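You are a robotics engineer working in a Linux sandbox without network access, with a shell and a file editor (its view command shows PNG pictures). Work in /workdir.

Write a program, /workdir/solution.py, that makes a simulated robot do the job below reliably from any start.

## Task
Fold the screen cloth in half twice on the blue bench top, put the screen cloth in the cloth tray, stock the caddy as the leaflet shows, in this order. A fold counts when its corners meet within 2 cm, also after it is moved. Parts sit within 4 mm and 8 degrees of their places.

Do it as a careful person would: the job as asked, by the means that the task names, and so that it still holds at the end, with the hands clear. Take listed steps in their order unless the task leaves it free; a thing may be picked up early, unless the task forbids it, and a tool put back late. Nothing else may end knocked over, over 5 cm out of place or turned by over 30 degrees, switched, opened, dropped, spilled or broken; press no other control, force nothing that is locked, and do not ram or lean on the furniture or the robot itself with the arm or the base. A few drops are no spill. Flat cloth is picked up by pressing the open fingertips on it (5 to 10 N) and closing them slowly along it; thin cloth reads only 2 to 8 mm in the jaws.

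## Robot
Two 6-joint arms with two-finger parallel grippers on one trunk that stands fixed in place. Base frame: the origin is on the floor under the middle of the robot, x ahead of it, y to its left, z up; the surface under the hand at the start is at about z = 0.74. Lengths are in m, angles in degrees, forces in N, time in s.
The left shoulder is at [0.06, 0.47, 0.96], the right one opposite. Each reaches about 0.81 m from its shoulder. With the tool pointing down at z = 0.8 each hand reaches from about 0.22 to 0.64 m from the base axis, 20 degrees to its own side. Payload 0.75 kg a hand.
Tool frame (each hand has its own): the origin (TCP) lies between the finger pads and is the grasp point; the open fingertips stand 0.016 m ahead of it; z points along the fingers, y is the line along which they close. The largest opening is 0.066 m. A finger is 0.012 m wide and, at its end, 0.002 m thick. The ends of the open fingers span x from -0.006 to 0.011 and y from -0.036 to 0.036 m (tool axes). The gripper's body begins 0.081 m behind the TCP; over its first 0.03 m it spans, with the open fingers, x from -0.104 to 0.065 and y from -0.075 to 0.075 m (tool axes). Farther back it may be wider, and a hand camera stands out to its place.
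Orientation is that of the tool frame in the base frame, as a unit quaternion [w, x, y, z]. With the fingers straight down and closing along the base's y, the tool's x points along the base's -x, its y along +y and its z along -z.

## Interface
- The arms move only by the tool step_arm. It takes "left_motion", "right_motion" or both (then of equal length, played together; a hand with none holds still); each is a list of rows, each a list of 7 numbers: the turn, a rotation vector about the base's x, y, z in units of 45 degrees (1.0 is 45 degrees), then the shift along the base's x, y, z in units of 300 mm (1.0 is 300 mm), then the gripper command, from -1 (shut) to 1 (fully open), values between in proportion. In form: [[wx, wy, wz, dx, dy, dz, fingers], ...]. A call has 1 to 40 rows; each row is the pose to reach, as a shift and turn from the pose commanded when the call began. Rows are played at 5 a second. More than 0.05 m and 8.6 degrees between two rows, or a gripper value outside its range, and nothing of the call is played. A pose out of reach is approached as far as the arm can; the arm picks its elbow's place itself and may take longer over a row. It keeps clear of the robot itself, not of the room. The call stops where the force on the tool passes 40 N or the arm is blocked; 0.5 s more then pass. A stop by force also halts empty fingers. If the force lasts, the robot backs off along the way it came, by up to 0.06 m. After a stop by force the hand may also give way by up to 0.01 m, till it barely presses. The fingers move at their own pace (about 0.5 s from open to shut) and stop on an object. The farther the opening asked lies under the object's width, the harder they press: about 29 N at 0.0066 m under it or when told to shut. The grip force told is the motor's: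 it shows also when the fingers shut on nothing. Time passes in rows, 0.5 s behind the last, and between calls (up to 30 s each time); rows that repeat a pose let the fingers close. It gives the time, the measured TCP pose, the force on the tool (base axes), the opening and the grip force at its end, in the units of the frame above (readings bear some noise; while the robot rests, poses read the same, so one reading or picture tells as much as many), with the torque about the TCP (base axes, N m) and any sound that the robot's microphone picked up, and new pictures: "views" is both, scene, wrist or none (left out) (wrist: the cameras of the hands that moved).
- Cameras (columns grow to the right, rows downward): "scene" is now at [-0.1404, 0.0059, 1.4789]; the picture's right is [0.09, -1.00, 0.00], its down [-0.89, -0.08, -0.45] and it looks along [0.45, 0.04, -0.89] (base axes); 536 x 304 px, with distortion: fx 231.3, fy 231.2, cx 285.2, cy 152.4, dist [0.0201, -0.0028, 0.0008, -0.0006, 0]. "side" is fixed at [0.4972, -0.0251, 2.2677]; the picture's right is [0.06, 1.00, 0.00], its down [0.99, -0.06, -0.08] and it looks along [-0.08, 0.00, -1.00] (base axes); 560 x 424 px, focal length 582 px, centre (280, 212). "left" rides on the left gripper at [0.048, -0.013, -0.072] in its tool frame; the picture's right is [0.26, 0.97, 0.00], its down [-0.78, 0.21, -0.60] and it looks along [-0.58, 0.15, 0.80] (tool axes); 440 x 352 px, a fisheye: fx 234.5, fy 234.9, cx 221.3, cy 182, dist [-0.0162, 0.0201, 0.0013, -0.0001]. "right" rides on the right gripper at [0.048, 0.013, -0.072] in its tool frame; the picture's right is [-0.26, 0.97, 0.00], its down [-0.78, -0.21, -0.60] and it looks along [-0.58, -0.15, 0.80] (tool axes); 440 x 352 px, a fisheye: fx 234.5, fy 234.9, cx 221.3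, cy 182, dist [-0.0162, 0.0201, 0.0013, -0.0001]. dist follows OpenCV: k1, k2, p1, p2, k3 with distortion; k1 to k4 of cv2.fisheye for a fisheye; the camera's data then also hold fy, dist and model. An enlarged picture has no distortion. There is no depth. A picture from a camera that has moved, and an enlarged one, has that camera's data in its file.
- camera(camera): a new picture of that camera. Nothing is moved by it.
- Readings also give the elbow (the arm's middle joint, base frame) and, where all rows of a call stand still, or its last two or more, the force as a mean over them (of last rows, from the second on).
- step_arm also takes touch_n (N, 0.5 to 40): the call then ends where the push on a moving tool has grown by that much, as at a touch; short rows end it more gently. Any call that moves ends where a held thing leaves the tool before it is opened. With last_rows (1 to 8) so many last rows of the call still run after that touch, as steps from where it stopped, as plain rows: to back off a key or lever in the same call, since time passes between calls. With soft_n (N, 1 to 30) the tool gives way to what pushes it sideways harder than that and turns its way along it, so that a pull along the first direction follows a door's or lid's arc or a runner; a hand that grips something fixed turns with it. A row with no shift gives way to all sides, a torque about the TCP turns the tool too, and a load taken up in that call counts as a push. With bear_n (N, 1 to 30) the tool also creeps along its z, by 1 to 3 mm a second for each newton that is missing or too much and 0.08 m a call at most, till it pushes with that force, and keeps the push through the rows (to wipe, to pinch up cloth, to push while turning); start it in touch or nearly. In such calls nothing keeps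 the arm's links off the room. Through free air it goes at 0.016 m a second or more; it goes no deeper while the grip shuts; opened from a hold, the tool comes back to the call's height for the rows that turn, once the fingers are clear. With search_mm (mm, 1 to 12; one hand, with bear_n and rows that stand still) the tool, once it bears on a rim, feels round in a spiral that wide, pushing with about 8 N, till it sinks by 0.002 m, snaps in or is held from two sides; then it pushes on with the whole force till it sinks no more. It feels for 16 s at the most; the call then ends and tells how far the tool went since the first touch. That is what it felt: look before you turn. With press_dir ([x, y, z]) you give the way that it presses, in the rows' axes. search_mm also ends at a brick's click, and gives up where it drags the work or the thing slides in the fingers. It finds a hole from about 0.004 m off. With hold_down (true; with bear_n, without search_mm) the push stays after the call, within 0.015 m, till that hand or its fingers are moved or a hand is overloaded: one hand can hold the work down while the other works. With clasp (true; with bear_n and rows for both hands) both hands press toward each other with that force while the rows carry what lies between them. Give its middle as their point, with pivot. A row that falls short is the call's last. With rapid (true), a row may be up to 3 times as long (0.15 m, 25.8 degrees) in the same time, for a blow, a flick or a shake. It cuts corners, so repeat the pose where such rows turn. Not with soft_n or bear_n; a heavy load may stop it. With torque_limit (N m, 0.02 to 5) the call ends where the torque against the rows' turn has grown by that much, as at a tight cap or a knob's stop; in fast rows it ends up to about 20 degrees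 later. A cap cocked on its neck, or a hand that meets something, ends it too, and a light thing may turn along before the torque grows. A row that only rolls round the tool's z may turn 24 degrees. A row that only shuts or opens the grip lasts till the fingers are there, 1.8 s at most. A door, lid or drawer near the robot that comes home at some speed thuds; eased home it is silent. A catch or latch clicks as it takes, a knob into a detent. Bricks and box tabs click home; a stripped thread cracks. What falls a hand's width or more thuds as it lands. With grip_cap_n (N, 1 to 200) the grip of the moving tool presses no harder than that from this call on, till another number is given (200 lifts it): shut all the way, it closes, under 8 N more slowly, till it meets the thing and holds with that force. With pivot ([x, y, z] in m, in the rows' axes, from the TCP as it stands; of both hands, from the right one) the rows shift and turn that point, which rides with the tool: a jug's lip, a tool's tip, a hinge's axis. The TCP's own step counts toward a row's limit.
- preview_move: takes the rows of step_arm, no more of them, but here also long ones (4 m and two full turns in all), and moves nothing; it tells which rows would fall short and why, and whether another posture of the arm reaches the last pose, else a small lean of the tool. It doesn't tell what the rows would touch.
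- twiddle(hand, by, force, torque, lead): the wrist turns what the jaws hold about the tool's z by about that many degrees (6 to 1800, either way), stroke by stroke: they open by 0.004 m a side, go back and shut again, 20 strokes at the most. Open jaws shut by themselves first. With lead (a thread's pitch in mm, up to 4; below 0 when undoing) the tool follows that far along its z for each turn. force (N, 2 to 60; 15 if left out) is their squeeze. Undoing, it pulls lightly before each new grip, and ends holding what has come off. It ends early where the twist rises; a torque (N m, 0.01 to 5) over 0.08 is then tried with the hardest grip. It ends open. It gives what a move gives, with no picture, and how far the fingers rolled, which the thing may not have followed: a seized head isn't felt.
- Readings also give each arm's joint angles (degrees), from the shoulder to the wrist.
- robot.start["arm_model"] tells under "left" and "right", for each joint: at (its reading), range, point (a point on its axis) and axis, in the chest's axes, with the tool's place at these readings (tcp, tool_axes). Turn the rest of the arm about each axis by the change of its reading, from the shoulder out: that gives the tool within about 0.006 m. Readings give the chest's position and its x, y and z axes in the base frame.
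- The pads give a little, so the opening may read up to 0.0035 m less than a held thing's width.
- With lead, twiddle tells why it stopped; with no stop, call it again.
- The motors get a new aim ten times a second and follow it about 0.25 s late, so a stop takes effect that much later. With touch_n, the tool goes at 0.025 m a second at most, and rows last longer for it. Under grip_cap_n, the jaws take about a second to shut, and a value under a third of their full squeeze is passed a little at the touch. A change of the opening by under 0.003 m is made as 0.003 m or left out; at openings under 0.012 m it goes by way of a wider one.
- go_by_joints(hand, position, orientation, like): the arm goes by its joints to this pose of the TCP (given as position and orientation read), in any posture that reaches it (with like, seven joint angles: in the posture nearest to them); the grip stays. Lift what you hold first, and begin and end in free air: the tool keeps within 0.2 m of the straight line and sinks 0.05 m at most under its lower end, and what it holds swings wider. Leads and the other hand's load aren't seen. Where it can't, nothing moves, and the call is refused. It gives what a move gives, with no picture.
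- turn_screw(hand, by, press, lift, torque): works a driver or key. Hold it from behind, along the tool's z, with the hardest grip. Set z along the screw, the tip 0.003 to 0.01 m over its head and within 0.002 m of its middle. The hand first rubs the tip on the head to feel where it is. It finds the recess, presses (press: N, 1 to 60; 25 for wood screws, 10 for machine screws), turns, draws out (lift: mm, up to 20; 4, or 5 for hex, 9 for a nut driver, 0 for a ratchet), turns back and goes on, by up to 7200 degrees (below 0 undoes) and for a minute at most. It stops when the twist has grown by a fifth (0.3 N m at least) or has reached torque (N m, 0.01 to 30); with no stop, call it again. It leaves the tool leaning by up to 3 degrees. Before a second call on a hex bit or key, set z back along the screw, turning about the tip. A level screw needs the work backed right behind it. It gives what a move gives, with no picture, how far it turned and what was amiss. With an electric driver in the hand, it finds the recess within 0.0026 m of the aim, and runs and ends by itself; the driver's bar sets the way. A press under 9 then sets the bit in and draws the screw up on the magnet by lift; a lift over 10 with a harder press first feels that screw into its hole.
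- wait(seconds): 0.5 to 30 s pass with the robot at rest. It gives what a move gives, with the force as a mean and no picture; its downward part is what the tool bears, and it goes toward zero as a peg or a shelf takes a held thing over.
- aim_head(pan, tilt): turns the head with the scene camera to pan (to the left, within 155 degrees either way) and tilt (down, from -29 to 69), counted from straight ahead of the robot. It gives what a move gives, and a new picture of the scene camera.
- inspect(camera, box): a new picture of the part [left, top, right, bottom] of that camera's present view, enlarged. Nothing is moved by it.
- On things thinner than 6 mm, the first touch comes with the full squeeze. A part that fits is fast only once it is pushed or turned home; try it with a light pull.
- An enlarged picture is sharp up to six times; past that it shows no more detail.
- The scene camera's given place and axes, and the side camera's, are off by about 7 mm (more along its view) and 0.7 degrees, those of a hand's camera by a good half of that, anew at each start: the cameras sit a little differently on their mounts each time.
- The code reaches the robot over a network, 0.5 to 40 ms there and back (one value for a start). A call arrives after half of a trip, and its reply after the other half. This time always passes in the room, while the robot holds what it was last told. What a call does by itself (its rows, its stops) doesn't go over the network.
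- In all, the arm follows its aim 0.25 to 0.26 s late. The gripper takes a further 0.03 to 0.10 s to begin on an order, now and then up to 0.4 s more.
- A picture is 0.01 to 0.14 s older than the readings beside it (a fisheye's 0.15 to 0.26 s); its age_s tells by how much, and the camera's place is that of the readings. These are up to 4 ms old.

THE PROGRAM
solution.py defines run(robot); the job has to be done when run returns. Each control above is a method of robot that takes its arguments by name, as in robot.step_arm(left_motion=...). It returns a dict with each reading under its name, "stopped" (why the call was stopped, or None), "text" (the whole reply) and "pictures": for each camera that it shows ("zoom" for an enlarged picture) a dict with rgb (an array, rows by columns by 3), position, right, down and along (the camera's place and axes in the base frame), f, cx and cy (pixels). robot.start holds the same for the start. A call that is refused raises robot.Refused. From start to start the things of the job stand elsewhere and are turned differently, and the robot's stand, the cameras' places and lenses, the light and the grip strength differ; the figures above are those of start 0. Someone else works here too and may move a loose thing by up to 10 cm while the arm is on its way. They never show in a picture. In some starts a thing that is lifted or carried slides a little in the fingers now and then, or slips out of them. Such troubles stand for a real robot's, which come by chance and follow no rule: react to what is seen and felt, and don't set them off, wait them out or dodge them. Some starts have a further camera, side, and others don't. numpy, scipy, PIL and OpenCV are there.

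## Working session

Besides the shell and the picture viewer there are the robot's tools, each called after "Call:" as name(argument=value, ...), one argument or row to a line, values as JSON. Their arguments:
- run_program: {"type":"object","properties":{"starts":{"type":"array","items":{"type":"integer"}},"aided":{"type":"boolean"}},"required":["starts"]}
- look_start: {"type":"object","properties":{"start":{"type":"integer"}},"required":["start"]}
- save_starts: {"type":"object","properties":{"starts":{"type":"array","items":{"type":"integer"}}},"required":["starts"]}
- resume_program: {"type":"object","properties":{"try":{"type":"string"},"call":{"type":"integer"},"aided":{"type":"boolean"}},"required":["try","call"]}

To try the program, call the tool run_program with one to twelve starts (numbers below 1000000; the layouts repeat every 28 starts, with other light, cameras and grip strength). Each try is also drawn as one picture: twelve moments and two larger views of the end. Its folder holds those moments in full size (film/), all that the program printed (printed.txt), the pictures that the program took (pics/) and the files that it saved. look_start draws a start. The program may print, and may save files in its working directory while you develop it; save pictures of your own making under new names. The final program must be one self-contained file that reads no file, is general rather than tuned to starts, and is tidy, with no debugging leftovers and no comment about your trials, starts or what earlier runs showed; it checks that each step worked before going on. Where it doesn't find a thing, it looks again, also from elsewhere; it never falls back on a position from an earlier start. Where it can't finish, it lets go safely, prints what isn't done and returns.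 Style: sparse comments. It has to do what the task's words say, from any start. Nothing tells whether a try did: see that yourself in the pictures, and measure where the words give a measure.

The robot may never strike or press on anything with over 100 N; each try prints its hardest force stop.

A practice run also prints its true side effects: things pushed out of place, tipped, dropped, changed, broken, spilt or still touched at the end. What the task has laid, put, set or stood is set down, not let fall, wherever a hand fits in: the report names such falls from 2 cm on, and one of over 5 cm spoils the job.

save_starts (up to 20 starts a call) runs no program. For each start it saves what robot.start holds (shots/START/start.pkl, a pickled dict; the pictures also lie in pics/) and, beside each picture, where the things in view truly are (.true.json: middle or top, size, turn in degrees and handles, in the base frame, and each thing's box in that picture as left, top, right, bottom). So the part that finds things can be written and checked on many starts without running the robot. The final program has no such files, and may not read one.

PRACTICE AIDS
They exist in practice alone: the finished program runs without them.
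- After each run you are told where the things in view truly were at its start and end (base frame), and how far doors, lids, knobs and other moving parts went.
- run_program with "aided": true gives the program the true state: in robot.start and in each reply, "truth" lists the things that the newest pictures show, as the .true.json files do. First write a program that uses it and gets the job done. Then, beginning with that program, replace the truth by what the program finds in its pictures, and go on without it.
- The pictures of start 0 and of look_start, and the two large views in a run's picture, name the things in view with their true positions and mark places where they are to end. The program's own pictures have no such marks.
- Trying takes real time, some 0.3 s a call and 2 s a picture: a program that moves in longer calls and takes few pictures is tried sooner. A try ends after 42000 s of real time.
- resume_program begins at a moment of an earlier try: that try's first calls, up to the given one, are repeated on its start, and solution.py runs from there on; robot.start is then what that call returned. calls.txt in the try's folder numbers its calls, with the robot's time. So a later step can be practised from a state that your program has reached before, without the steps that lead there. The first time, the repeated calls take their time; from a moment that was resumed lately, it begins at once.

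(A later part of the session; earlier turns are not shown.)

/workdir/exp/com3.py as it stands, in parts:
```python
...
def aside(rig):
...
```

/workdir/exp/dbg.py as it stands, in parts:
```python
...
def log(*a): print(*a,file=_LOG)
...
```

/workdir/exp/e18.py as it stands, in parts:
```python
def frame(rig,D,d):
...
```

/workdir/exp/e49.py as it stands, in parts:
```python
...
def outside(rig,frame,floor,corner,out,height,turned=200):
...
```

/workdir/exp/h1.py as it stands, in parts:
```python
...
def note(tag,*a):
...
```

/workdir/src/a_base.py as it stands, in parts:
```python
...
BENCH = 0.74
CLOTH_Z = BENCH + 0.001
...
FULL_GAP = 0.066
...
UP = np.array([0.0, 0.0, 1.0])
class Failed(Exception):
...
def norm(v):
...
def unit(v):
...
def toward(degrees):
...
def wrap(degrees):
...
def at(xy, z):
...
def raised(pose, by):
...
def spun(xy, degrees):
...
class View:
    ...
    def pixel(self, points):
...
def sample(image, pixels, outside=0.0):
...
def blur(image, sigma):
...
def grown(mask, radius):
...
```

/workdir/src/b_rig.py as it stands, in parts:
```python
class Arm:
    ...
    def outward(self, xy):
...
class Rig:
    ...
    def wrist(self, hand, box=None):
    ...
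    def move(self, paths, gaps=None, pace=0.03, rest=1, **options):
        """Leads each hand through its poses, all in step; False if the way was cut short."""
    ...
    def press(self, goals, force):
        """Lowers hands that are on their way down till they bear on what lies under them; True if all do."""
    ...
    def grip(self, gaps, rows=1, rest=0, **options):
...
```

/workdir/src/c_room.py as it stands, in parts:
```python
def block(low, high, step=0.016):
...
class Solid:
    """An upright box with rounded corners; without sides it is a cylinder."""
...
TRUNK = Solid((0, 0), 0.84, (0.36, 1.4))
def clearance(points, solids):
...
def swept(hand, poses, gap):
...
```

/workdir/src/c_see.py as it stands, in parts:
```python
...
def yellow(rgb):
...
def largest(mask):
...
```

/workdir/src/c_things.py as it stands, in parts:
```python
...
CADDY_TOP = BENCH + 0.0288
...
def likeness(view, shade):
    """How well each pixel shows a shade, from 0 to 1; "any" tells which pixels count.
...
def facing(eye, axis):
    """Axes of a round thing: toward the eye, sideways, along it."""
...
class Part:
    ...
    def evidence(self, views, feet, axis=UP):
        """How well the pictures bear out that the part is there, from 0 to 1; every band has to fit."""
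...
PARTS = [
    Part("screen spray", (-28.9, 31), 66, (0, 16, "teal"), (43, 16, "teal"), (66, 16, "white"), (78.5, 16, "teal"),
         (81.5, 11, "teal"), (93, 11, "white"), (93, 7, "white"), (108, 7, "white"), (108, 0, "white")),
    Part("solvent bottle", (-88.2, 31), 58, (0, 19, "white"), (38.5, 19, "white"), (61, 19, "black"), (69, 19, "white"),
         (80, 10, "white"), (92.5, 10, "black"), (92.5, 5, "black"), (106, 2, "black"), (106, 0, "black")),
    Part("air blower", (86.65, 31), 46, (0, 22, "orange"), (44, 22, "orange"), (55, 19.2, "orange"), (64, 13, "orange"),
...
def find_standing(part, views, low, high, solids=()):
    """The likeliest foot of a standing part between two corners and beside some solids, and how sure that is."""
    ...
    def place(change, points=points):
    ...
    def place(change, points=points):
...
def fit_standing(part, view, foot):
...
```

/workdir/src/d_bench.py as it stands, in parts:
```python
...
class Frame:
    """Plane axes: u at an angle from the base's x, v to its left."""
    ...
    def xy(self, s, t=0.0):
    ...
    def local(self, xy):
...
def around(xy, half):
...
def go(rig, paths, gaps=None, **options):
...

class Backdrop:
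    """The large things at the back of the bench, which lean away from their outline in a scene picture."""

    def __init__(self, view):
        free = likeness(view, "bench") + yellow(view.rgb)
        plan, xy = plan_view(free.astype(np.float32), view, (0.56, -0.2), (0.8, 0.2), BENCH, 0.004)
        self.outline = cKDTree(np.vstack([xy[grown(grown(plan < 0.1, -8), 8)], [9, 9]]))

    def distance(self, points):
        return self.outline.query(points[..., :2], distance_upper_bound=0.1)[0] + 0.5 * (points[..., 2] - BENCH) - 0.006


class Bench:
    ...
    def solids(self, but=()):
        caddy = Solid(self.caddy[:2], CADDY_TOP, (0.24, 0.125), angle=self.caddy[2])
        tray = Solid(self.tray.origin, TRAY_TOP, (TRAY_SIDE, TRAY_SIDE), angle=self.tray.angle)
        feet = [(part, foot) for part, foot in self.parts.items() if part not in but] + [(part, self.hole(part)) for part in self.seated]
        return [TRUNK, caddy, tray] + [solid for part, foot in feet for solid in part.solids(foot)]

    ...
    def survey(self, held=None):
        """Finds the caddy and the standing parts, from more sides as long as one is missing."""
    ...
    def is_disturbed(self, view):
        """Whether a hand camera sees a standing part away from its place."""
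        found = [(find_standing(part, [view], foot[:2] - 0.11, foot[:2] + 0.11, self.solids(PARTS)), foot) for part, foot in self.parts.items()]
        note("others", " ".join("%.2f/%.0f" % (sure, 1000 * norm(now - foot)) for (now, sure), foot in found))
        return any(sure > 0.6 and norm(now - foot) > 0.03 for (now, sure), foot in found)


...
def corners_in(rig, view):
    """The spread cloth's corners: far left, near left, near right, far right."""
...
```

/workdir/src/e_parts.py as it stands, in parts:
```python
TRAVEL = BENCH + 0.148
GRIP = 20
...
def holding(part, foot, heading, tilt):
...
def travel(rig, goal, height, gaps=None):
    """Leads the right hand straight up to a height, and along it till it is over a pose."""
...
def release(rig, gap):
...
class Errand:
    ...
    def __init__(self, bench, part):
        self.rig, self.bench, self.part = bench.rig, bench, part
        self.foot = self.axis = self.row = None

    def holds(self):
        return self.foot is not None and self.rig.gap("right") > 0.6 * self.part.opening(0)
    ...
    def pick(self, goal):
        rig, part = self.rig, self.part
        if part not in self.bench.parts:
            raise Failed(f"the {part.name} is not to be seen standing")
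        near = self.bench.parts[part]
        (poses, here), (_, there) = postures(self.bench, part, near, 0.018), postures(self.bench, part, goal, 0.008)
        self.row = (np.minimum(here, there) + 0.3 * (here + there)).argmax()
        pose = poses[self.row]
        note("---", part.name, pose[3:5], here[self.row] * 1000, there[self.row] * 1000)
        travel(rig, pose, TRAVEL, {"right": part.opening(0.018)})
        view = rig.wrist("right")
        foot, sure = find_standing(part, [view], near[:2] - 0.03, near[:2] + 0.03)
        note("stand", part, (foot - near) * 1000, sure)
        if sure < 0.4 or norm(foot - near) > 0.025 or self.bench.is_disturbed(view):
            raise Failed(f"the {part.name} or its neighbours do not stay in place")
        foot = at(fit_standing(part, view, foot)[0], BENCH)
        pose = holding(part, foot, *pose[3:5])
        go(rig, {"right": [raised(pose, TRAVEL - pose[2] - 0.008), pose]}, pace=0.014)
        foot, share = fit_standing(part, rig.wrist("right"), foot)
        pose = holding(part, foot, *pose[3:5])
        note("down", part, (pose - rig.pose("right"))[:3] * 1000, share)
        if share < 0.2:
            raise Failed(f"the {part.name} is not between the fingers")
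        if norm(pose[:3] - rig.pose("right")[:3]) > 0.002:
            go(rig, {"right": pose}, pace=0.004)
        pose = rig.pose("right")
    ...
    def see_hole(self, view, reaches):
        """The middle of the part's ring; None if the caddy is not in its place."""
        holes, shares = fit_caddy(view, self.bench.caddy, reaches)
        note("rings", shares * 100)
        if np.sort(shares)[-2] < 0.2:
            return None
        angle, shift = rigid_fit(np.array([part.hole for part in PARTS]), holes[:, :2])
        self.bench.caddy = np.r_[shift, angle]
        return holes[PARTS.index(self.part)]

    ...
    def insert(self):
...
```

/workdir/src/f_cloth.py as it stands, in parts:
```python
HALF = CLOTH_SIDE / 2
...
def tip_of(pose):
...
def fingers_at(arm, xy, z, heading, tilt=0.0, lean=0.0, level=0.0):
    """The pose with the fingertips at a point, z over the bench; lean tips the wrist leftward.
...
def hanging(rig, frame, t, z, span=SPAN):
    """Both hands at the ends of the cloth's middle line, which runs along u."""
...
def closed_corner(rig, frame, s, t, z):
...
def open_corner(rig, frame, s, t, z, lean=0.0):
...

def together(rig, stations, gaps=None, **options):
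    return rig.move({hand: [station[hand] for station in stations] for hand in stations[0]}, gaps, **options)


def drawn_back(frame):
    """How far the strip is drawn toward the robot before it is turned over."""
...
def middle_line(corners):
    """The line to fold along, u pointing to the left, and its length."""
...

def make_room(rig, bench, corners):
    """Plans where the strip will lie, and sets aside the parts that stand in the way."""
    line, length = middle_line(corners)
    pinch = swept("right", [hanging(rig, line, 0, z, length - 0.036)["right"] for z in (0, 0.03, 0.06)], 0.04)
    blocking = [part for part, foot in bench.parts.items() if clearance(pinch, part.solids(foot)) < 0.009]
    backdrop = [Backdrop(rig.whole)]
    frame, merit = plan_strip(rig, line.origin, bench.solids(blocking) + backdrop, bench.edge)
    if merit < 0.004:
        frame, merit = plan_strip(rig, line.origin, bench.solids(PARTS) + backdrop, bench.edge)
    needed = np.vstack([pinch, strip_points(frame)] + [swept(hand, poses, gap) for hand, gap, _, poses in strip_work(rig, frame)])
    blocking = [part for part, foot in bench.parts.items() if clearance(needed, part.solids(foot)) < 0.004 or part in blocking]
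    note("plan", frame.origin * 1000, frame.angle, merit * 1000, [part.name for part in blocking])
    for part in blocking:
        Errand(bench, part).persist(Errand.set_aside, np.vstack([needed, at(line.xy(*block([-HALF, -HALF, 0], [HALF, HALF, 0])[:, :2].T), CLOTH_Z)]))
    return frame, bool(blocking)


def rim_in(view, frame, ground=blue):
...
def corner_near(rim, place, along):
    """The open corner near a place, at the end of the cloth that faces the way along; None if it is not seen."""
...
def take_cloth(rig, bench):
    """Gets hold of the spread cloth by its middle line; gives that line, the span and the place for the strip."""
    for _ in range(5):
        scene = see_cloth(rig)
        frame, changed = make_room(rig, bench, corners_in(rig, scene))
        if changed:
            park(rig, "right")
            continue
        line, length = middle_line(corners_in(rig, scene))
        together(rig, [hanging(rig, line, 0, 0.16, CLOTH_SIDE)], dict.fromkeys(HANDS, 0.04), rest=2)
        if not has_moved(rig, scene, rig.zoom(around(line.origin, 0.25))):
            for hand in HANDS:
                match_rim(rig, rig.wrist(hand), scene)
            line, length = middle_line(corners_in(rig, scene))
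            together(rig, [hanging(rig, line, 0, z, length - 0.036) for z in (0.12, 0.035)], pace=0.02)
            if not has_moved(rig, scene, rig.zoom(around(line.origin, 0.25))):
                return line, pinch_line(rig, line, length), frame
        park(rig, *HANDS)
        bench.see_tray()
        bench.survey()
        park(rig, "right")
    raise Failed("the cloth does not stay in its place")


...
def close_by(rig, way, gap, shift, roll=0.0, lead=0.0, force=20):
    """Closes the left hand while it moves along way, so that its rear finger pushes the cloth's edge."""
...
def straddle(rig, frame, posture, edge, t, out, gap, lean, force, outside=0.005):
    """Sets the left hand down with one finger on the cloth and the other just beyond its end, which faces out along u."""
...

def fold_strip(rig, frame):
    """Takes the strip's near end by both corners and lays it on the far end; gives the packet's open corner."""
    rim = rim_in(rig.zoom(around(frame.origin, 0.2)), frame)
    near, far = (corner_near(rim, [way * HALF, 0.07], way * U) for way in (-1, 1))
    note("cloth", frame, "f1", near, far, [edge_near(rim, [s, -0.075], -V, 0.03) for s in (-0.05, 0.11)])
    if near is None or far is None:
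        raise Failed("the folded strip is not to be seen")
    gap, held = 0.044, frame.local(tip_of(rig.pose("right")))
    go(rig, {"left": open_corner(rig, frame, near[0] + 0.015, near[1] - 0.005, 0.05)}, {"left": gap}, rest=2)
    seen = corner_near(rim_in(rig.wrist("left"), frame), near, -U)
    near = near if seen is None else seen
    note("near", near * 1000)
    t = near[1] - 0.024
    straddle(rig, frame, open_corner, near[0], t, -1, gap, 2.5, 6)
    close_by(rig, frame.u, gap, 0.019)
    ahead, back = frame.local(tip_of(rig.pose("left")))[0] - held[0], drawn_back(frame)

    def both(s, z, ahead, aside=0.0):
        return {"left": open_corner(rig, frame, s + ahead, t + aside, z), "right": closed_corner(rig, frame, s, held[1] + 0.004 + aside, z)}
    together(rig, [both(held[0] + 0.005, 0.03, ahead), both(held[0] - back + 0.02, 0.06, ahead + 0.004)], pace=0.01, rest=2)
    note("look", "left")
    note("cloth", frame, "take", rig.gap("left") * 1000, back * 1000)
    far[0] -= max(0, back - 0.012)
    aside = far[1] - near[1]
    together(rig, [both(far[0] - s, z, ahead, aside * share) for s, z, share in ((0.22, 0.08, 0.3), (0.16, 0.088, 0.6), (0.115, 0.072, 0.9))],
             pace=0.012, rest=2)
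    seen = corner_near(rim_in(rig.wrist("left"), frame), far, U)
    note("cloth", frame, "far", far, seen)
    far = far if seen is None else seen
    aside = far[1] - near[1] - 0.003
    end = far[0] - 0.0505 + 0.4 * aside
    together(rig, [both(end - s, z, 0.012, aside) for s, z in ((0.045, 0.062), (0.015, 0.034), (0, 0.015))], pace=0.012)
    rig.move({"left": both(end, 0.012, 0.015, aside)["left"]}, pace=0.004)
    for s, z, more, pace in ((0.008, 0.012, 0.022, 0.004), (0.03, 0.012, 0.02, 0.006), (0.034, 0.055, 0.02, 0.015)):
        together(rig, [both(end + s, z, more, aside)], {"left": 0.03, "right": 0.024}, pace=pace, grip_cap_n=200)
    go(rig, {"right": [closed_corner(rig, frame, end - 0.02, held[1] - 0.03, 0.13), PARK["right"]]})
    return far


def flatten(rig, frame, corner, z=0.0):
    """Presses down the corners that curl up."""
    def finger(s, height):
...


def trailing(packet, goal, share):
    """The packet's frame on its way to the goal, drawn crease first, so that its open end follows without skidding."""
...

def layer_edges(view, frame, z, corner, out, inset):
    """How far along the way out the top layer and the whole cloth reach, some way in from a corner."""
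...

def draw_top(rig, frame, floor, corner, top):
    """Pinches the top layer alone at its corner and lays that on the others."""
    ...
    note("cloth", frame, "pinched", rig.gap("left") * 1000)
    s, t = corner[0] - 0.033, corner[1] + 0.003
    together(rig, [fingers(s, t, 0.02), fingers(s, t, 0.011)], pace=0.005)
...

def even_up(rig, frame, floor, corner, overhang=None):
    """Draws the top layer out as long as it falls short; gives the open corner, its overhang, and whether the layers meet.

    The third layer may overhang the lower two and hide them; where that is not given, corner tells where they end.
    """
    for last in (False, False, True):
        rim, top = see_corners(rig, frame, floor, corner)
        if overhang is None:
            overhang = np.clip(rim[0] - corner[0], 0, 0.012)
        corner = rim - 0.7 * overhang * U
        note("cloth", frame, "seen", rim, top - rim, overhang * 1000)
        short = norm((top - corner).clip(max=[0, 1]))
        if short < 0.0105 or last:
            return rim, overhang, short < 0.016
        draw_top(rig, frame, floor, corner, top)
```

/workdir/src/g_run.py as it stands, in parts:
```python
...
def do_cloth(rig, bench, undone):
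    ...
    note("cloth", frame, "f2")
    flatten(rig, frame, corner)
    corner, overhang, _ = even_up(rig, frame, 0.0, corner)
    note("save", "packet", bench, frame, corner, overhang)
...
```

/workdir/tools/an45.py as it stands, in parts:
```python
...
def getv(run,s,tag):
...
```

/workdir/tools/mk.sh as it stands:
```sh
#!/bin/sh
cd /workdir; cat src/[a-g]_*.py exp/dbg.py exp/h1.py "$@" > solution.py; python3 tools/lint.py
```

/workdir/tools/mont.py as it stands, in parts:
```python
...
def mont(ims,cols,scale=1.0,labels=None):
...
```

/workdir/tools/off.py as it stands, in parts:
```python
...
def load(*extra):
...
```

Call:
resume_program(
  try="074_start132",
  call=89,
  aided=true,
)

```text
start 132: the program ran to its end; ended at 165 s after 11 calls; force stops 0; side effects: none; picture: runs/079_start132/film.png
truly, at the start (base frame, m): screen cloth middle [0.37, 0.07, 0.741], its own corners [[0.224, 0.223, 0.741], [0.217, -0.075, 0.741], [0.515, -0.077, 0.742], [0.52, 0.211, 0.741]], 100% lying open; blue bench top top [0.535, 0.025, 0.74], turned -90.0 degrees; cloth tray inside top [0.385, 0.36, 0.744], turned -90.0 degrees; cleaning caddy middle [0.467, -0.262, 0.754], turned 93.0 degrees; solvent bottle middle [0.257, -0.424, 0.793], turned 174.0 degrees; screen spray middle [0.313, -0.15, 0.794], turned 85.0 degrees; finger cot tube middle [0.232, -0.357, 0.775], turned 167.0 degrees; air blower middle [0.338, -0.209, 0.794], turned -83.0 degrees; swab tube middle [0.231, -0.295, 0.783], turned 140.0 degrees; lens brush middle [0.286, -0.298, 0.78], turned 160.0 degrees; inspection torch middle [0.346, -0.378, 0.782], turned -127.0 degrees; sticker tub middle [0.342, -0.321, 0.769], turned -13.0 degrees; cloth tray middle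 [0.385, 0.36, 0.752], turned -90.0 degrees; leaflet middle [0.695, -0.257, 0.873], turned -85.0 degrees
truly, at the end (base frame, m): screen cloth middle [0.469, 0.117, 0.746], its own corners [[0.503, 0.207, 0.742], [0.513, 0.206, 0.747], [0.519, 0.189, 0.764], [0.504, 0.2, 0.741]], 26% lying open; blue bench top top [0.535, 0.025, 0.74], turned -90.0 degrees; cloth tray inside top [0.385, 0.36, 0.744], turned -90.0 degrees; cleaning caddy middle [0.467, -0.262, 0.754], turned 93.0 degrees; solvent bottle middle [0.257, -0.424, 0.793], turned 174.0 degrees; screen spray middle [0.313, -0.15, 0.794], turned 85.0 degrees; finger cot tube middle [0.232, -0.357, 0.775], turned 167.0 degrees; air blower middle [0.338, -0.209, 0.794], turned -83.0 degrees; swab tube middle [0.231, -0.295, 0.783], turned 140.0 degrees; lens brush middle [0.286, -0.298, 0.78], turned 160.0 degrees; inspection torch middle [0.346, -0.378, 0.782], turned -127.0 degrees; sticker tub middle [0.342, -0.321, 0.769], turned -13.0 degrees; cloth tray middle [0.385, 0.36, 0.752], turned -90.0 degrees; pack of surface wipes middle [0.805, 0.225, 0.766], turned -93.0 degrees; box of nitrile gloves middle [0.795, 0.495, 0.773], turned -88.0 degrees; red lead middle [0.342, -0.915, 0.742]
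```

Call:
resume_program(
  try="074_start129",
  call=85,
  aided=true,
)

```text
start 129: the program ran to its end; ended at 165 s after 11 calls; force stops 0; side effects: none; picture: runs/080_start129/film.png
truly, at the start (base frame, m): screen cloth middle [0.397, 0.068, 0.741], its own corners [[0.251, 0.221, 0.741], [0.243, -0.077, 0.741], [0.542, -0.08, 0.742], [0.548, 0.209, 0.741]], 100% lying open; blue bench top top [0.535, 0.025, 0.74], turned -90.0 degrees; cloth tray inside top [0.385, 0.36, 0.744], turned -90.0 degrees; cleaning caddy middle [0.518, -0.411, 0.754], turned -89.0 degrees; solvent bottle middle [0.387, -0.519, 0.793], turned 156.0 degrees; screen spray middle [0.293, -0.296, 0.794], turned 68.0 degrees; finger cot tube middle [0.39, -0.396, 0.775], turned -9.0 degrees; air blower middle [0.233, -0.199, 0.794], turned 111.0 degrees; swab tube middle [0.442, -0.143, 0.783], turned 63.0 degrees; lens brush middle [0.293, -0.406, 0.78], turned -78.0 degrees; inspection torch middle [0.352, -0.225, 0.782], turned -46.0 degrees; sticker tub middle [0.233, -0.339, 0.769], turned -1.0 degrees; cloth tray middle [0.385, 0.36, 0.752], turned -90.0 degrees
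truly, at the end (base frame, m): screen cloth middle [0.455, 0.127, 0.744], its own corners [[0.491, 0.213, 0.742], [0.504, 0.213, 0.755], [0.496, 0.21, 0.76], [0.494, 0.208, 0.741]], 26% lying open; blue bench top top [0.535, 0.025, 0.74], turned -90.0 degrees; cloth tray inside top [0.385, 0.36, 0.744], turned -90.0 degrees; cleaning caddy middle [0.518, -0.411, 0.754], turned -89.0 degrees; solvent bottle middle [0.387, -0.519, 0.793], turned 156.0 degrees; screen spray middle [0.293, -0.296, 0.794], turned 68.0 degrees; finger cot tube middle [0.39, -0.396, 0.775], turned -9.0 degrees; air blower middle [0.233, -0.199, 0.794], turned 111.0 degrees; swab tube middle [0.442, -0.143, 0.783], turned 63.0 degrees; lens brush middle [0.293, -0.406, 0.78], turned -78.0 degrees; inspection torch middle [0.352, -0.225, 0.782], turned -46.0 degrees; sticker tub middle [0.233, -0.339, 0.769], turned -1.0 degrees; cloth tray middle [0.385, 0.36, 0.752], turned -90.0 degrees; pack of surface wipes middle [0.805, 0.225, 0.766], turned -93.0 degrees; box of nitrile gloves middle [0.795, 0.495, 0.773], turned -88.0 degrees; red lead middle [0.342, -0.915, 0.742]
```

```bash
cd /workdir && cat runs/079*/log.txt runs/080*/log.txt; python3 - <<'E'
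import cv2,sys,glob
sys.path.insert(0,'tools')
from mont import mont
ims=[cv2.imread(f) for r in ('079','080') for f in sorted(glob.glob(f'runs/{r}_*/s_*l.png'))[1::2]]
print([i.shape for i in ims])
cv2.imwrite('/tmp/m.png',mont([cv2.resize(i,(420,int(420*i.shape[0]/i.shape[1]))) for i in ims],3,1.0))
E
```

```text
C start #0 (0 7 1) (10 4 6) (12 -14 23) max 33 top 28 c3 (86 64 0) 
view 5 [   0.499    0.2      0.818 -147.8     -0.       0.   ] [149.0263  19.6364] [312.9836 175.2424]
view 8 [   0.518    0.23     0.808 -147.8     -0.       0.   ] [165.4459  80.0672] [321.023  218.1178]
view 11 [   0.537    0.26     0.793 -147.8     -0.       0.   ] [176.1267 144.8268] [324.1726 256.9057]
C start #0 (-2 6 1) (11 3 14) (2 2 19) max 19 top 21 c3 (84 75 0) 
view 5 [   0.491    0.205    0.818 -147.8     -0.       0.   ] [143.6929  21.651 ] [312.77   181.6978]
view 8 [   0.51     0.235    0.808 -147.8     -0.       0.   ] [159.407   81.0716] [321.0346 223.2035]
view 11 [   0.529    0.264    0.793 -147.8     -0.       0.   ] [172.4546 149.0023] [324.4009 262.1671]
[(440, 440, 3), (440, 440, 3), (440, 440, 3), (440, 440, 3), (440, 440, 3), (440, 440, 3)]
```

View /tmp/m.png

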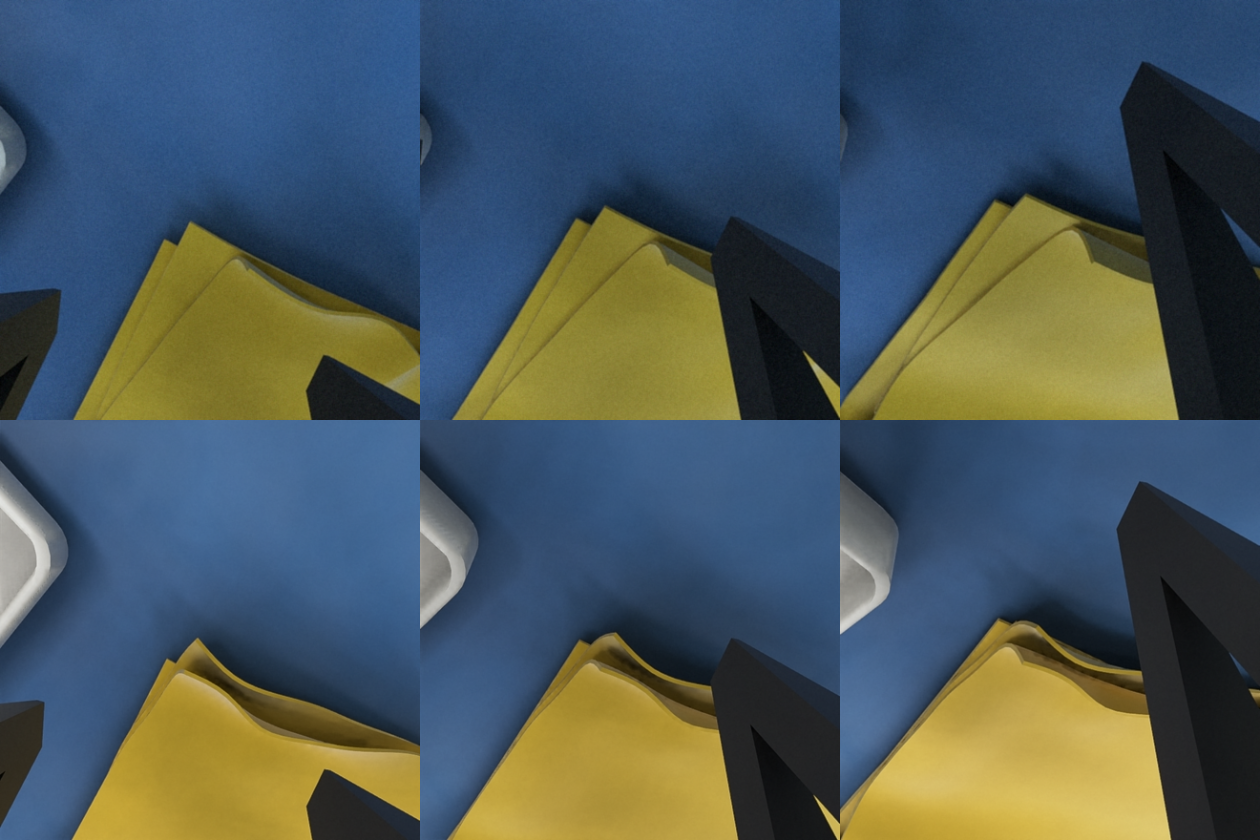

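```bash
cd /workdir/tools && cat an75.py | head -20; cat > an86.py <<'E'
from an75 import *
from mont import mont
def top_layer(view, frame, z, corner, step=0.00025, dbg=None):
    places = np.stack(np.meshgrid(*[np.arange(-0.05, 0.03, step)] * 2, indexing="ij"), -1) + corner
    rgb = sample(view.rgb, view.pixel(at(frame.xy(places[..., 0], places[..., 1]), BENCH + z)))
    light, cloth = np.log(rgb[..., :2].sum(-1) + 20), yellow(blur(rgb, 2))
    light = light - blur(light, 5)
    grid, sharp = block([-14, -14, 0], [14, 14, 0], 1)[:, :2].reshape(29, 29, 2), 0
    for angle in range(0, 180, 12):
        a, b = np.moveaxis(spun(grid, angle), -1, 0)
        kernel = a * np.exp(-a * a / 3.5 - b * b / 72)
        sharp = np.maximum(sharp, np.abs(cv2.filter2D(light, -1, kernel / np.abs(kernel).sum() * 2)))
    limit = max(0.02, 3 * np.median(sharp[:100, :100]))
    free = grown(cloth & (sharp < limit), -5)
    top = grown(largest(free), 5)
    tip = places[top][places[top].sum(1).argmax()]
    if dbg is not None:
        im = rgb.copy(); im[sharp > limit] *= 0.5; im[top & ~grown(top, -1)] = (255, 0, 0); dbg.append(im.astype(np.uint8)); print('noise %.3f' % np.median(sharp[:100, :100]), end=' ')
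    return tip + 0.0012
if __name__=='__main__':
  ims=[]
  for run,s in (('079',132),('080',129)):
    d=pickle.load(open(f'/workdir/runs/074_start{s}/state_packet.pkl','rb')); fr=Frame.__new__(Frame); fr.__dict__.update(d['more'][0][1]); corner=d['more'][1][1]
    for tag in ('005l','008l'):
        v,T=getv(run,s,tag); Q=np.array(T['screen cloth']['own_corners'])[[3,0,1,2]]
        t=top_layer(v,fr,0.014,corner,dbg=ims); print(t*1000,fr.local(Q[3])*1000,Q[3,2])
  cv2.imwrite('/tmp/m.png',mont(ims,4,1.0)[...,::-1])
E
python3 an86.py
```

```text
from an45 import *
def state(f):
    d=pickle.load(open(f,'rb')); fr=Frame(d['more'][0][1]['origin'],d['more'][0][1]['angle']); tr=Frame(d['tray'][1]['origin'],d['tray'][1]['angle'])
    return d,fr,d['more'][1][1],tr
if __name__=='__main__':
  for f in sorted(glob.glob('/workdir/runs/0[57][01]_*/state_packet.pkl')):
    d,fr,corner,tr=state(f)
    packet, goal = Frame(fr.xy(*corner - 0.074), fr.angle), Frame(tr.xy(0, 0.022), tr.angle - 90)
    o=''
    for s in (-0.074,0,0.074):
        for k in np.linspace(0,1,200):
            p=trailing(packet,goal,k)
            if tr.local(p.xy(s,0.074))[1]>-0.11: o+=' %.2f:%.0f'%(k,p.angle-goal.angle); break
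    print(f.split('/')[3],'packet in tray',tr.local(packet.origin)*1000,'ang %.0f'%(fr.angle-tr.angle),'edge %.0f'%(1000*(d['edge']-tr.origin[0])),'tray',tr.origin*1000,o)
noise 0.011 [95.9 52.2] [101.3  47.2] 0.764
noise 0.010 [96.7 53.7] [101.3  47.2] 0.764
noise 0.004 [82.2 76.5] [84.2 77.2] 0.76
noise 0.003 [81.2 77.5] [84.2 77.2] 0.76
```

View /tmp/m.png

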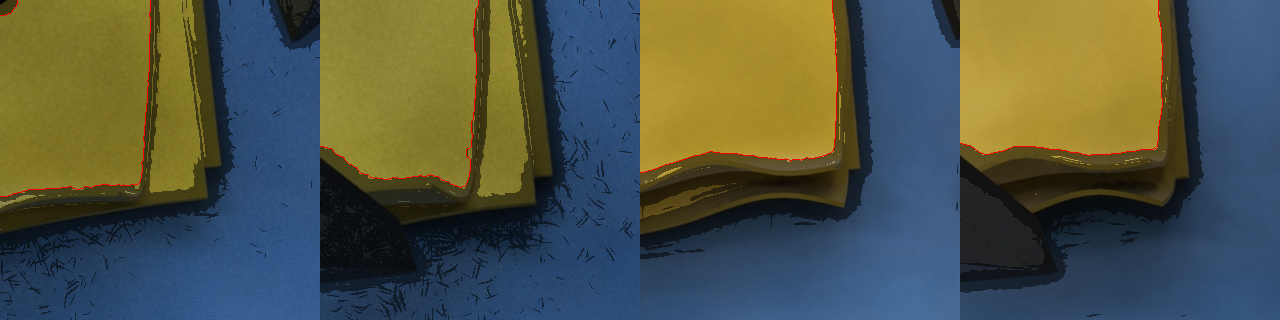

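```bash
cd /workdir && python3 - <<'E'
s=open('src/f_cloth.py').read()
def rep(a,b):
    global s
    assert s.count(a)==1,(s.count(a),a)
    s=s.replace(a,b)
rep('''def together(rig,''','''def overhead(rig, frame, s, t, z):
    """The left hand over a point, with its camera on one of the packet's open sides."""
    arm, xy = rig.arms["left"], frame.xy(s, t)
    return fingers_at(arm, xy, z, min(frame.angle - np.array([90, 180]), key=lambda heading: abs(wrap(heading - arm.outward(xy)))))


def together(rig,''')
rep('''def make_room(rig, bench, corners):
    """Plans where the strip will lie, and sets aside the parts that stand in the way."""
    line, length = middle_line(corners)
    pinch = swept("right", [hanging(rig, line, 0, z, length - 0.036)["right"] for z in (0, 0.03, 0.06)], 0.04)
''','''def slide_caddy(rig, bench, needed):
    """Takes the caddy by the web between two holes and draws it off the needed points."""
    def room(shift):
        caddy = caddy_at(bench.caddy + [*shift, 0])
        return min([clearance(needed, [caddy])] + [caddy.distance(foot) - part.radius + 0.01 for part, foot in bench.parts.items()])
    arm, shift = rig.arms["right"], max(0.025 * toward(np.arange(0, 360, 15)), key=room)
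    web = min(bench.caddy[:2] + spun([[-0.088, -0.002], [0.087, -0.002]], bench.caddy[2]), key=lambda xy: norm(needed[:, :2] - xy).min())
    heading = min(bench.caddy[2] + np.array([0, 180]), key=lambda heading: abs(wrap(heading - arm.outward(web))))
    start, end = (fingers_at(arm, xy, CADDY_TOP - BENCH - 0.011, heading) for xy in (web, web + shift))
    travel(rig, start, TRAVEL, {"right": 0.06})
    if rig.move({"right": [raised(start, 0.025), start]}, pace=0.01):
        rig.grip({"right": 0.0}, rows=3, rest=2, grip_cap_n=GRIP)
        note("web", rig.gap("right") * 1000, shift * 1000)
        rig.move({"right": [raised(start, 0.006), raised(end, 0.006), raised(end, -0.001)]}, pace=0.004)
    release(rig, 0.055)
    bench.survey()


def make_room(rig, bench, corners):
    """Plans where the strip will lie; None if things stood in the way and had to be set aside."""
    line, length = middle_line(corners)
    pinch = swept("right", [hanging(rig, line, 0, z, length - 0.036)["right"] for z in (0, 0.03, 0.06)], 0.04)
    spread = at(line.xy(*block([-HALF, -HALF, 0], [HALF, HALF, 0], 0.005)[:, :2].T), CLOTH_Z)
    if clearance(np.vstack([pinch, spread]), [caddy_at(bench.caddy)]) < 0.003:
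        return slide_caddy(rig, bench, np.vstack([pinch, spread]))
''')
rep('''np.vstack([needed, at(line.xy(*block([-HALF, -HALF, 0], [HALF, HALF, 0])[:, :2].T), CLOTH_Z)]))
    return frame, bool(blocking)''','''np.vstack([needed, spread]))
    return None if blocking else frame''')
rep('''        frame, changed = make_room(rig, bench, corners_in(rig, scene))
        if changed:''','''        frame = make_room(rig, bench, corners_in(rig, scene))
        if frame is None:''')
rep('''    gap, held = 0.044, frame.local(tip_of(rig.pose("right")))
    go(rig, {"left": open_corner(rig, frame, near[0] + 0.015, near[1] - 0.005, 0.05)}, {"left": gap}, rest=2)
    seen = corner_near(rim_in(rig.wrist("left"), frame), near, -U)
    near = near if seen is None else seen
    note("near", near * 1000)
    t = near[1] - 0.024
    straddle(rig, frame, open_corner, near[0], t, -1, gap, 2.5, 6)
    close_by(rig, frame.u, gap, 0.019)
    ahead, back = frame.local(tip_of(rig.pose("left")))[0] - held[0], drawn_back(frame)

    def both(s, z, ahead, aside=0.0):
        return {"left": open_corner(rig, frame, s + ahead, t + aside, z), "right": closed_corner(rig, frame, s, held[1] + 0.004 + aside, z)}
''','''    held, back = frame.local(tip_of(rig.pose("right"))), drawn_back(frame)
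    near = take_open_corner(rig, frame, near)
    t, ahead = near[1] - 0.024, frame.local(tip_of(rig.pose("left")))[0] - held[0]

    def both(s, z, ahead, aside=0.0):
        return {"left": open_corner(rig, frame, s + ahead, t + aside, z), "right": closed_corner(rig, frame, s, held[1] + 0.004 + aside, z)}
''')
rep('''def fold_strip(rig, frame):''','''def take_open_corner(rig, frame, corner):
    """Pinches both layers at the strip's near end, with the left hand; gives that corner."""
    for gap in (0.044, 0.046, 0.054, 0.05):
        go(rig, {"left": open_corner(rig, frame, corner[0] + 0.015, corner[1] - 0.005, 0.05)}, {"left": gap}, rest=2)
        seen = corner_near(rim_in(rig.wrist("left"), frame), corner, -U)
        corner = corner if seen is None else seen
        note("near", corner * 1000)
        straddle(rig, frame, open_corner, corner[0], corner[1] - 0.024, -1, gap, 2.5, 6)
        close_by(rig, frame.u, gap, gap / 2 - 0.003)
        s, t = frame.local(tip_of(rig.pose("left")))
        note("closed", rig.gap("left") * 1000)
        rig.move({"left": open_corner(rig, frame, s, t, 0.014)}, pace=0.005)
        note("lifted", rig.gap("left") * 1000)
        if rig.gap("left") > 0.0034:
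            return corner
        rig.move({"left": open_corner(rig, frame, s, t, 0.008)}, pace=0.004)
        rig.move({"left": [open_corner(rig, frame, s - 0.03, t, z) for z in (0.008, 0.04)]}, {"left": 0.03}, pace=0.005, grip_cap_n=200)
    raise Failed("the strip's two layers could not be pinched")


def fold_strip(rig, frame):''')
rep('end = far[0] - 0.0505 + 0.4 * aside','end = far[0] - 0.0565 + 0.4 * aside')
a=s.index('def flatten(rig'); b=s.index('def trailing(')
s=s[:a]+'''def flatten(rig, frame, floor, corner, sweep=0.0):
    """Presses down a corner that curls up, after a low sweep toward it."""
    def finger(back, height):
        return overhead(rig, frame, *(corner - 0.004 - back * np.array([1, 0.4])), floor + height)
    go(rig, {"left": finger(sweep, 0.05)}, {"left": 0.0})
    go(rig, {"left": [finger(sweep, 0.028), finger(0.9 * sweep, 0.014), finger(0, 0.011)]}, pace=0.006)
    rig.press({"left": finger(0, 0.005)}, 4)
    go(rig, {"left": raised(rig.pose("left"), 0.04)}, pace=0.012)
    note("cloth", frame, "tap")


'''+s[b:]
a=s.index('def layer_edges('); b=s.index('def draw_top(')
s=s[:a]+'''def layer_corners(view, frame, z, corner, step=0.00025):
    """How far the whole cloth reaches near a corner, and its top layer, which ends at the first sharp line."""
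    places = corner + np.stack(np.meshgrid(*[np.arange(-0.05, 0.03, step)] * 2), -1)
    rgb = sample(view.rgb, view.pixel(at(frame.xy(places[..., 0], places[..., 1]), BENCH + z)))
    light, cloth, sharp = np.log(rgb[..., :2].sum(-1) + 20), grown(grown(yellow(blur(rgb, 2)), -2), 2), 0
    for angle in range(0, 180, 12):
        a, b = np.moveaxis(spun(np.stack(np.meshgrid(*[np.arange(-14, 15)] * 2), -1), angle), -1, 0)
        kernel = a * np.exp(-a * a / 3.5 - b * b / 72)
        sharp = np.maximum(sharp, np.abs(cv2.filter2D(light - blur(light, 5), -1, 2 * kernel / np.abs(kernel).sum())))
    if cloth.mean() < 0.03:
        return None
    top = places[grown(largest(grown(cloth & (sharp < max(0.025, 3 * np.median(sharp[cloth]))), -5)), 5)]
    cloth = places[cloth]
    return cloth[cloth.sum(1) > cloth.sum(1).max() - 0.014].max(0) - 0.001, top[top.sum(1).argmax()] + 0.0025


def see_corners(rig, frame, floor, corner):
    """The packet's open corner and that of its top layer, seen from outside."""
    for _ in range(3):
        s, t = frame.local(frame.xy(*corner + 0.028) + 0.048 * toward(overhead(rig, frame, *corner, 0)[3]))
        go(rig, {"left": overhead(rig, frame, s, t, floor + 0.062)}, {"left": FULL_GAP}, rest=2)
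        view = rig.wrist("left")
        pixels = view.pixel(at(frame.xy(*around(corner - 0.01, 0.04)[:, :2].T), BENCH + floor + 0.014)).clip(0, view.size - 1)
        found = layer_corners(rig.wrist("left", np.r_[pixels.min(0), pixels.max(0)]), frame, floor + 0.014, corner)
        if found is not None and np.abs(found[0] - corner).max() < 0.022:
            return found
        corner = corner - 0.03 if found is None else found[0]
    raise Failed("the folded cloth's corner is not to be seen")


'''+s[b:]
rep("s, t = corner[0] - 0.033, corner[1] + 0.003","s, t = corner[0] - 0.034, corner[1] + 0.001")
a=s.index('def even_up(')
s=s[:a]+'''def even_up(rig, frame, floor, corner, overhang=None):
    """Lays the top layer's corner flat on the others; gives the open corner, its overhang, and whether the layers meet.

    The third layer may overhang the lower two and hide them; where that is not given, corner tells where they end.
    """
    rim, top = see_corners(rig, frame, floor, corner)
    note("cloth", frame, "first", rim, top - rim)
    for last in (False, False, True):
        flatten(rig, frame, floor, top)
        rim, top = see_corners(rig, frame, floor, rim)
        if overhang is None:
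            overhang = np.clip(rim[0] - corner[0], 0, 0.014)
        goal = rim - [0.7 * overhang, 0.003]
        note("cloth", frame, "seen", rim, top - rim, overhang * 1000, norm(top - goal) * 1000)
        if norm(top - goal) < 0.011 or last:
            return rim, overhang, norm(top - goal) < 0.016
        draw_top(rig, frame, floor, goal, top)
        rim, top = see_corners(rig, frame, floor, rim)
        note("cloth", frame, "drawn", rim, top - rim)
'''
open('src/f_cloth.py','w').write(s)

s=open('src/g_run.py').read()
rep("    flatten(rig, frame, corner)\n","    flatten(rig, frame, 0.0, corner - [0.007, 0.004], 0.018)\n")
open('src/g_run.py','w').write(s)

s=open('src/d_bench.py').read()
rep('''        caddy = Solid(self.caddy[:2], CADDY_TOP, (0.24, 0.125), angle=self.caddy[2])
''','')
rep("[TRUNK, caddy, tray]","[TRUNK, caddy_at(self.caddy), tray]")
rep('''class Backdrop:''','''def caddy_at(place):
    return Solid(place[:2], CADDY_TOP, (0.24, 0.125), angle=place[2])


class Backdrop:''')
rep('''foot[:2] + 0.11, self.solids(PARTS)), foot)''','''foot[:2] + 0.11, self.solids([part])), foot)''')
open('src/d_bench.py','w').write(s)

s=open('src/e_parts.py').read()
rep('''        self.foot = self.axis = self.row = None
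''','''        self.foot = self.axis = self.row = None
        self.rows_tried, self.suspicious = [], True
''')
rep('''        self.row = (np.minimum(here, there) + 0.3 * (here + there)).argmax()
''','''        tried = sum(0.005 * (np.abs(np.arange(len(here)) - row) < 2) for row in self.rows_tried)
        self.row = (np.minimum(here, there) + 0.3 * (here + there) - tried).argmax()
        self.rows_tried.append(self.row)
''')
rep('''        foot, sure = find_standing(part, [view], near[:2] - 0.03, near[:2] + 0.03)
        note("stand", part, (foot - near) * 1000, sure)
        if sure < 0.4 or norm(foot - near) > 0.025 or self.bench.is_disturbed(view):
            raise Failed(f"the {part.name} or its neighbours do not stay in place")
        foot = at(fit_standing(part, view, foot)[0], BENCH)
        pose = holding(part, foot, *pose[3:5])
''','''        starts = [find_standing(part, [view], near[:2] - 0.02, near[:2] + 0.02)[0], *near + at(block([-0.005] * 2 + [0], [0.005] * 2 + [0], 0.005), 0)]
        foot, share = max((fit_standing(part, view, start) for start in starts), key=lambda fit: fit[1])
        foot = at(foot, BENCH)
        note("stand", part, (foot - near) * 1000, share, part.evidence([view], foot))
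        if share < 0.15 or part.evidence([view], foot) < 0.35:
            raise Failed(f"the {part.name} does not stay in its place")
        if self.suspicious and self.bench.is_disturbed(view):
            self.suspicious = False
            raise Failed(f"the things round the {part.name} do not stay in place")
        pose = holding(part, foot, *pose[3:5])
''')
rep('''        if np.sort(shares)[-2] < 0.2:''','''        if np.sort(shares)[-2] < 0.2 and shares[PARTS.index(self.part)] < 0.45:''')
open('src/e_parts.py','w').write(s)
E
sh tools/mk.sh; cd tools; cat > an87.py <<'E'
from an45 import *
for run,s,tag,i in (('074',121,'115r',0),('074',126,'036r',2)):
    v,T=getv(run,s,tag); c=at(T['finger cot tube']['centre'],BENCH); p=PARTS[3]
    f,sure=find_standing(p,[v],c[:2]-0.11,c[:2]+0.11); print(f,sure,v.pixel(f),v.pixel(f+UP*0.07),v.pixel(c))
    for shade,marks in p.bands:
        marks=np.array(marks); eye=unit(v.p-f-UP*p.height/2); px=v.pixel(f+marks[:,:3]@facing(eye,UP)); print(' ',shade,sample(likeness(v,shade),px).mean().round(2),sample(likeness(v,'any'),px).mean().round(2))
E
python3 an87.py
```

```text
[ 0.4 -0.4  0.7] 0.6679125714230093 [75.5 52.2] [30.6 66.8] [126.  -10.3]
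  grey 0.82 1.0
  white 0.94 1.0
  grey 0.49 1.0
  black 0.68 1.0
  bench 0.91 1.0
  bench 0.24 1.0
  bench 0.5 1.0
[ 0.4 -0.2  0.7] 0.6285681412904851 [63.6  2.8] [14.2  0.9] [116.   -9.8]
  grey 0.42 0.67
  white 0.52 0.67
  grey 0.54 0.67
  black 0.21 0.62
  bench 0.91 1.0
  bench 0.0 0.0
  bench 0.49 0.5
```

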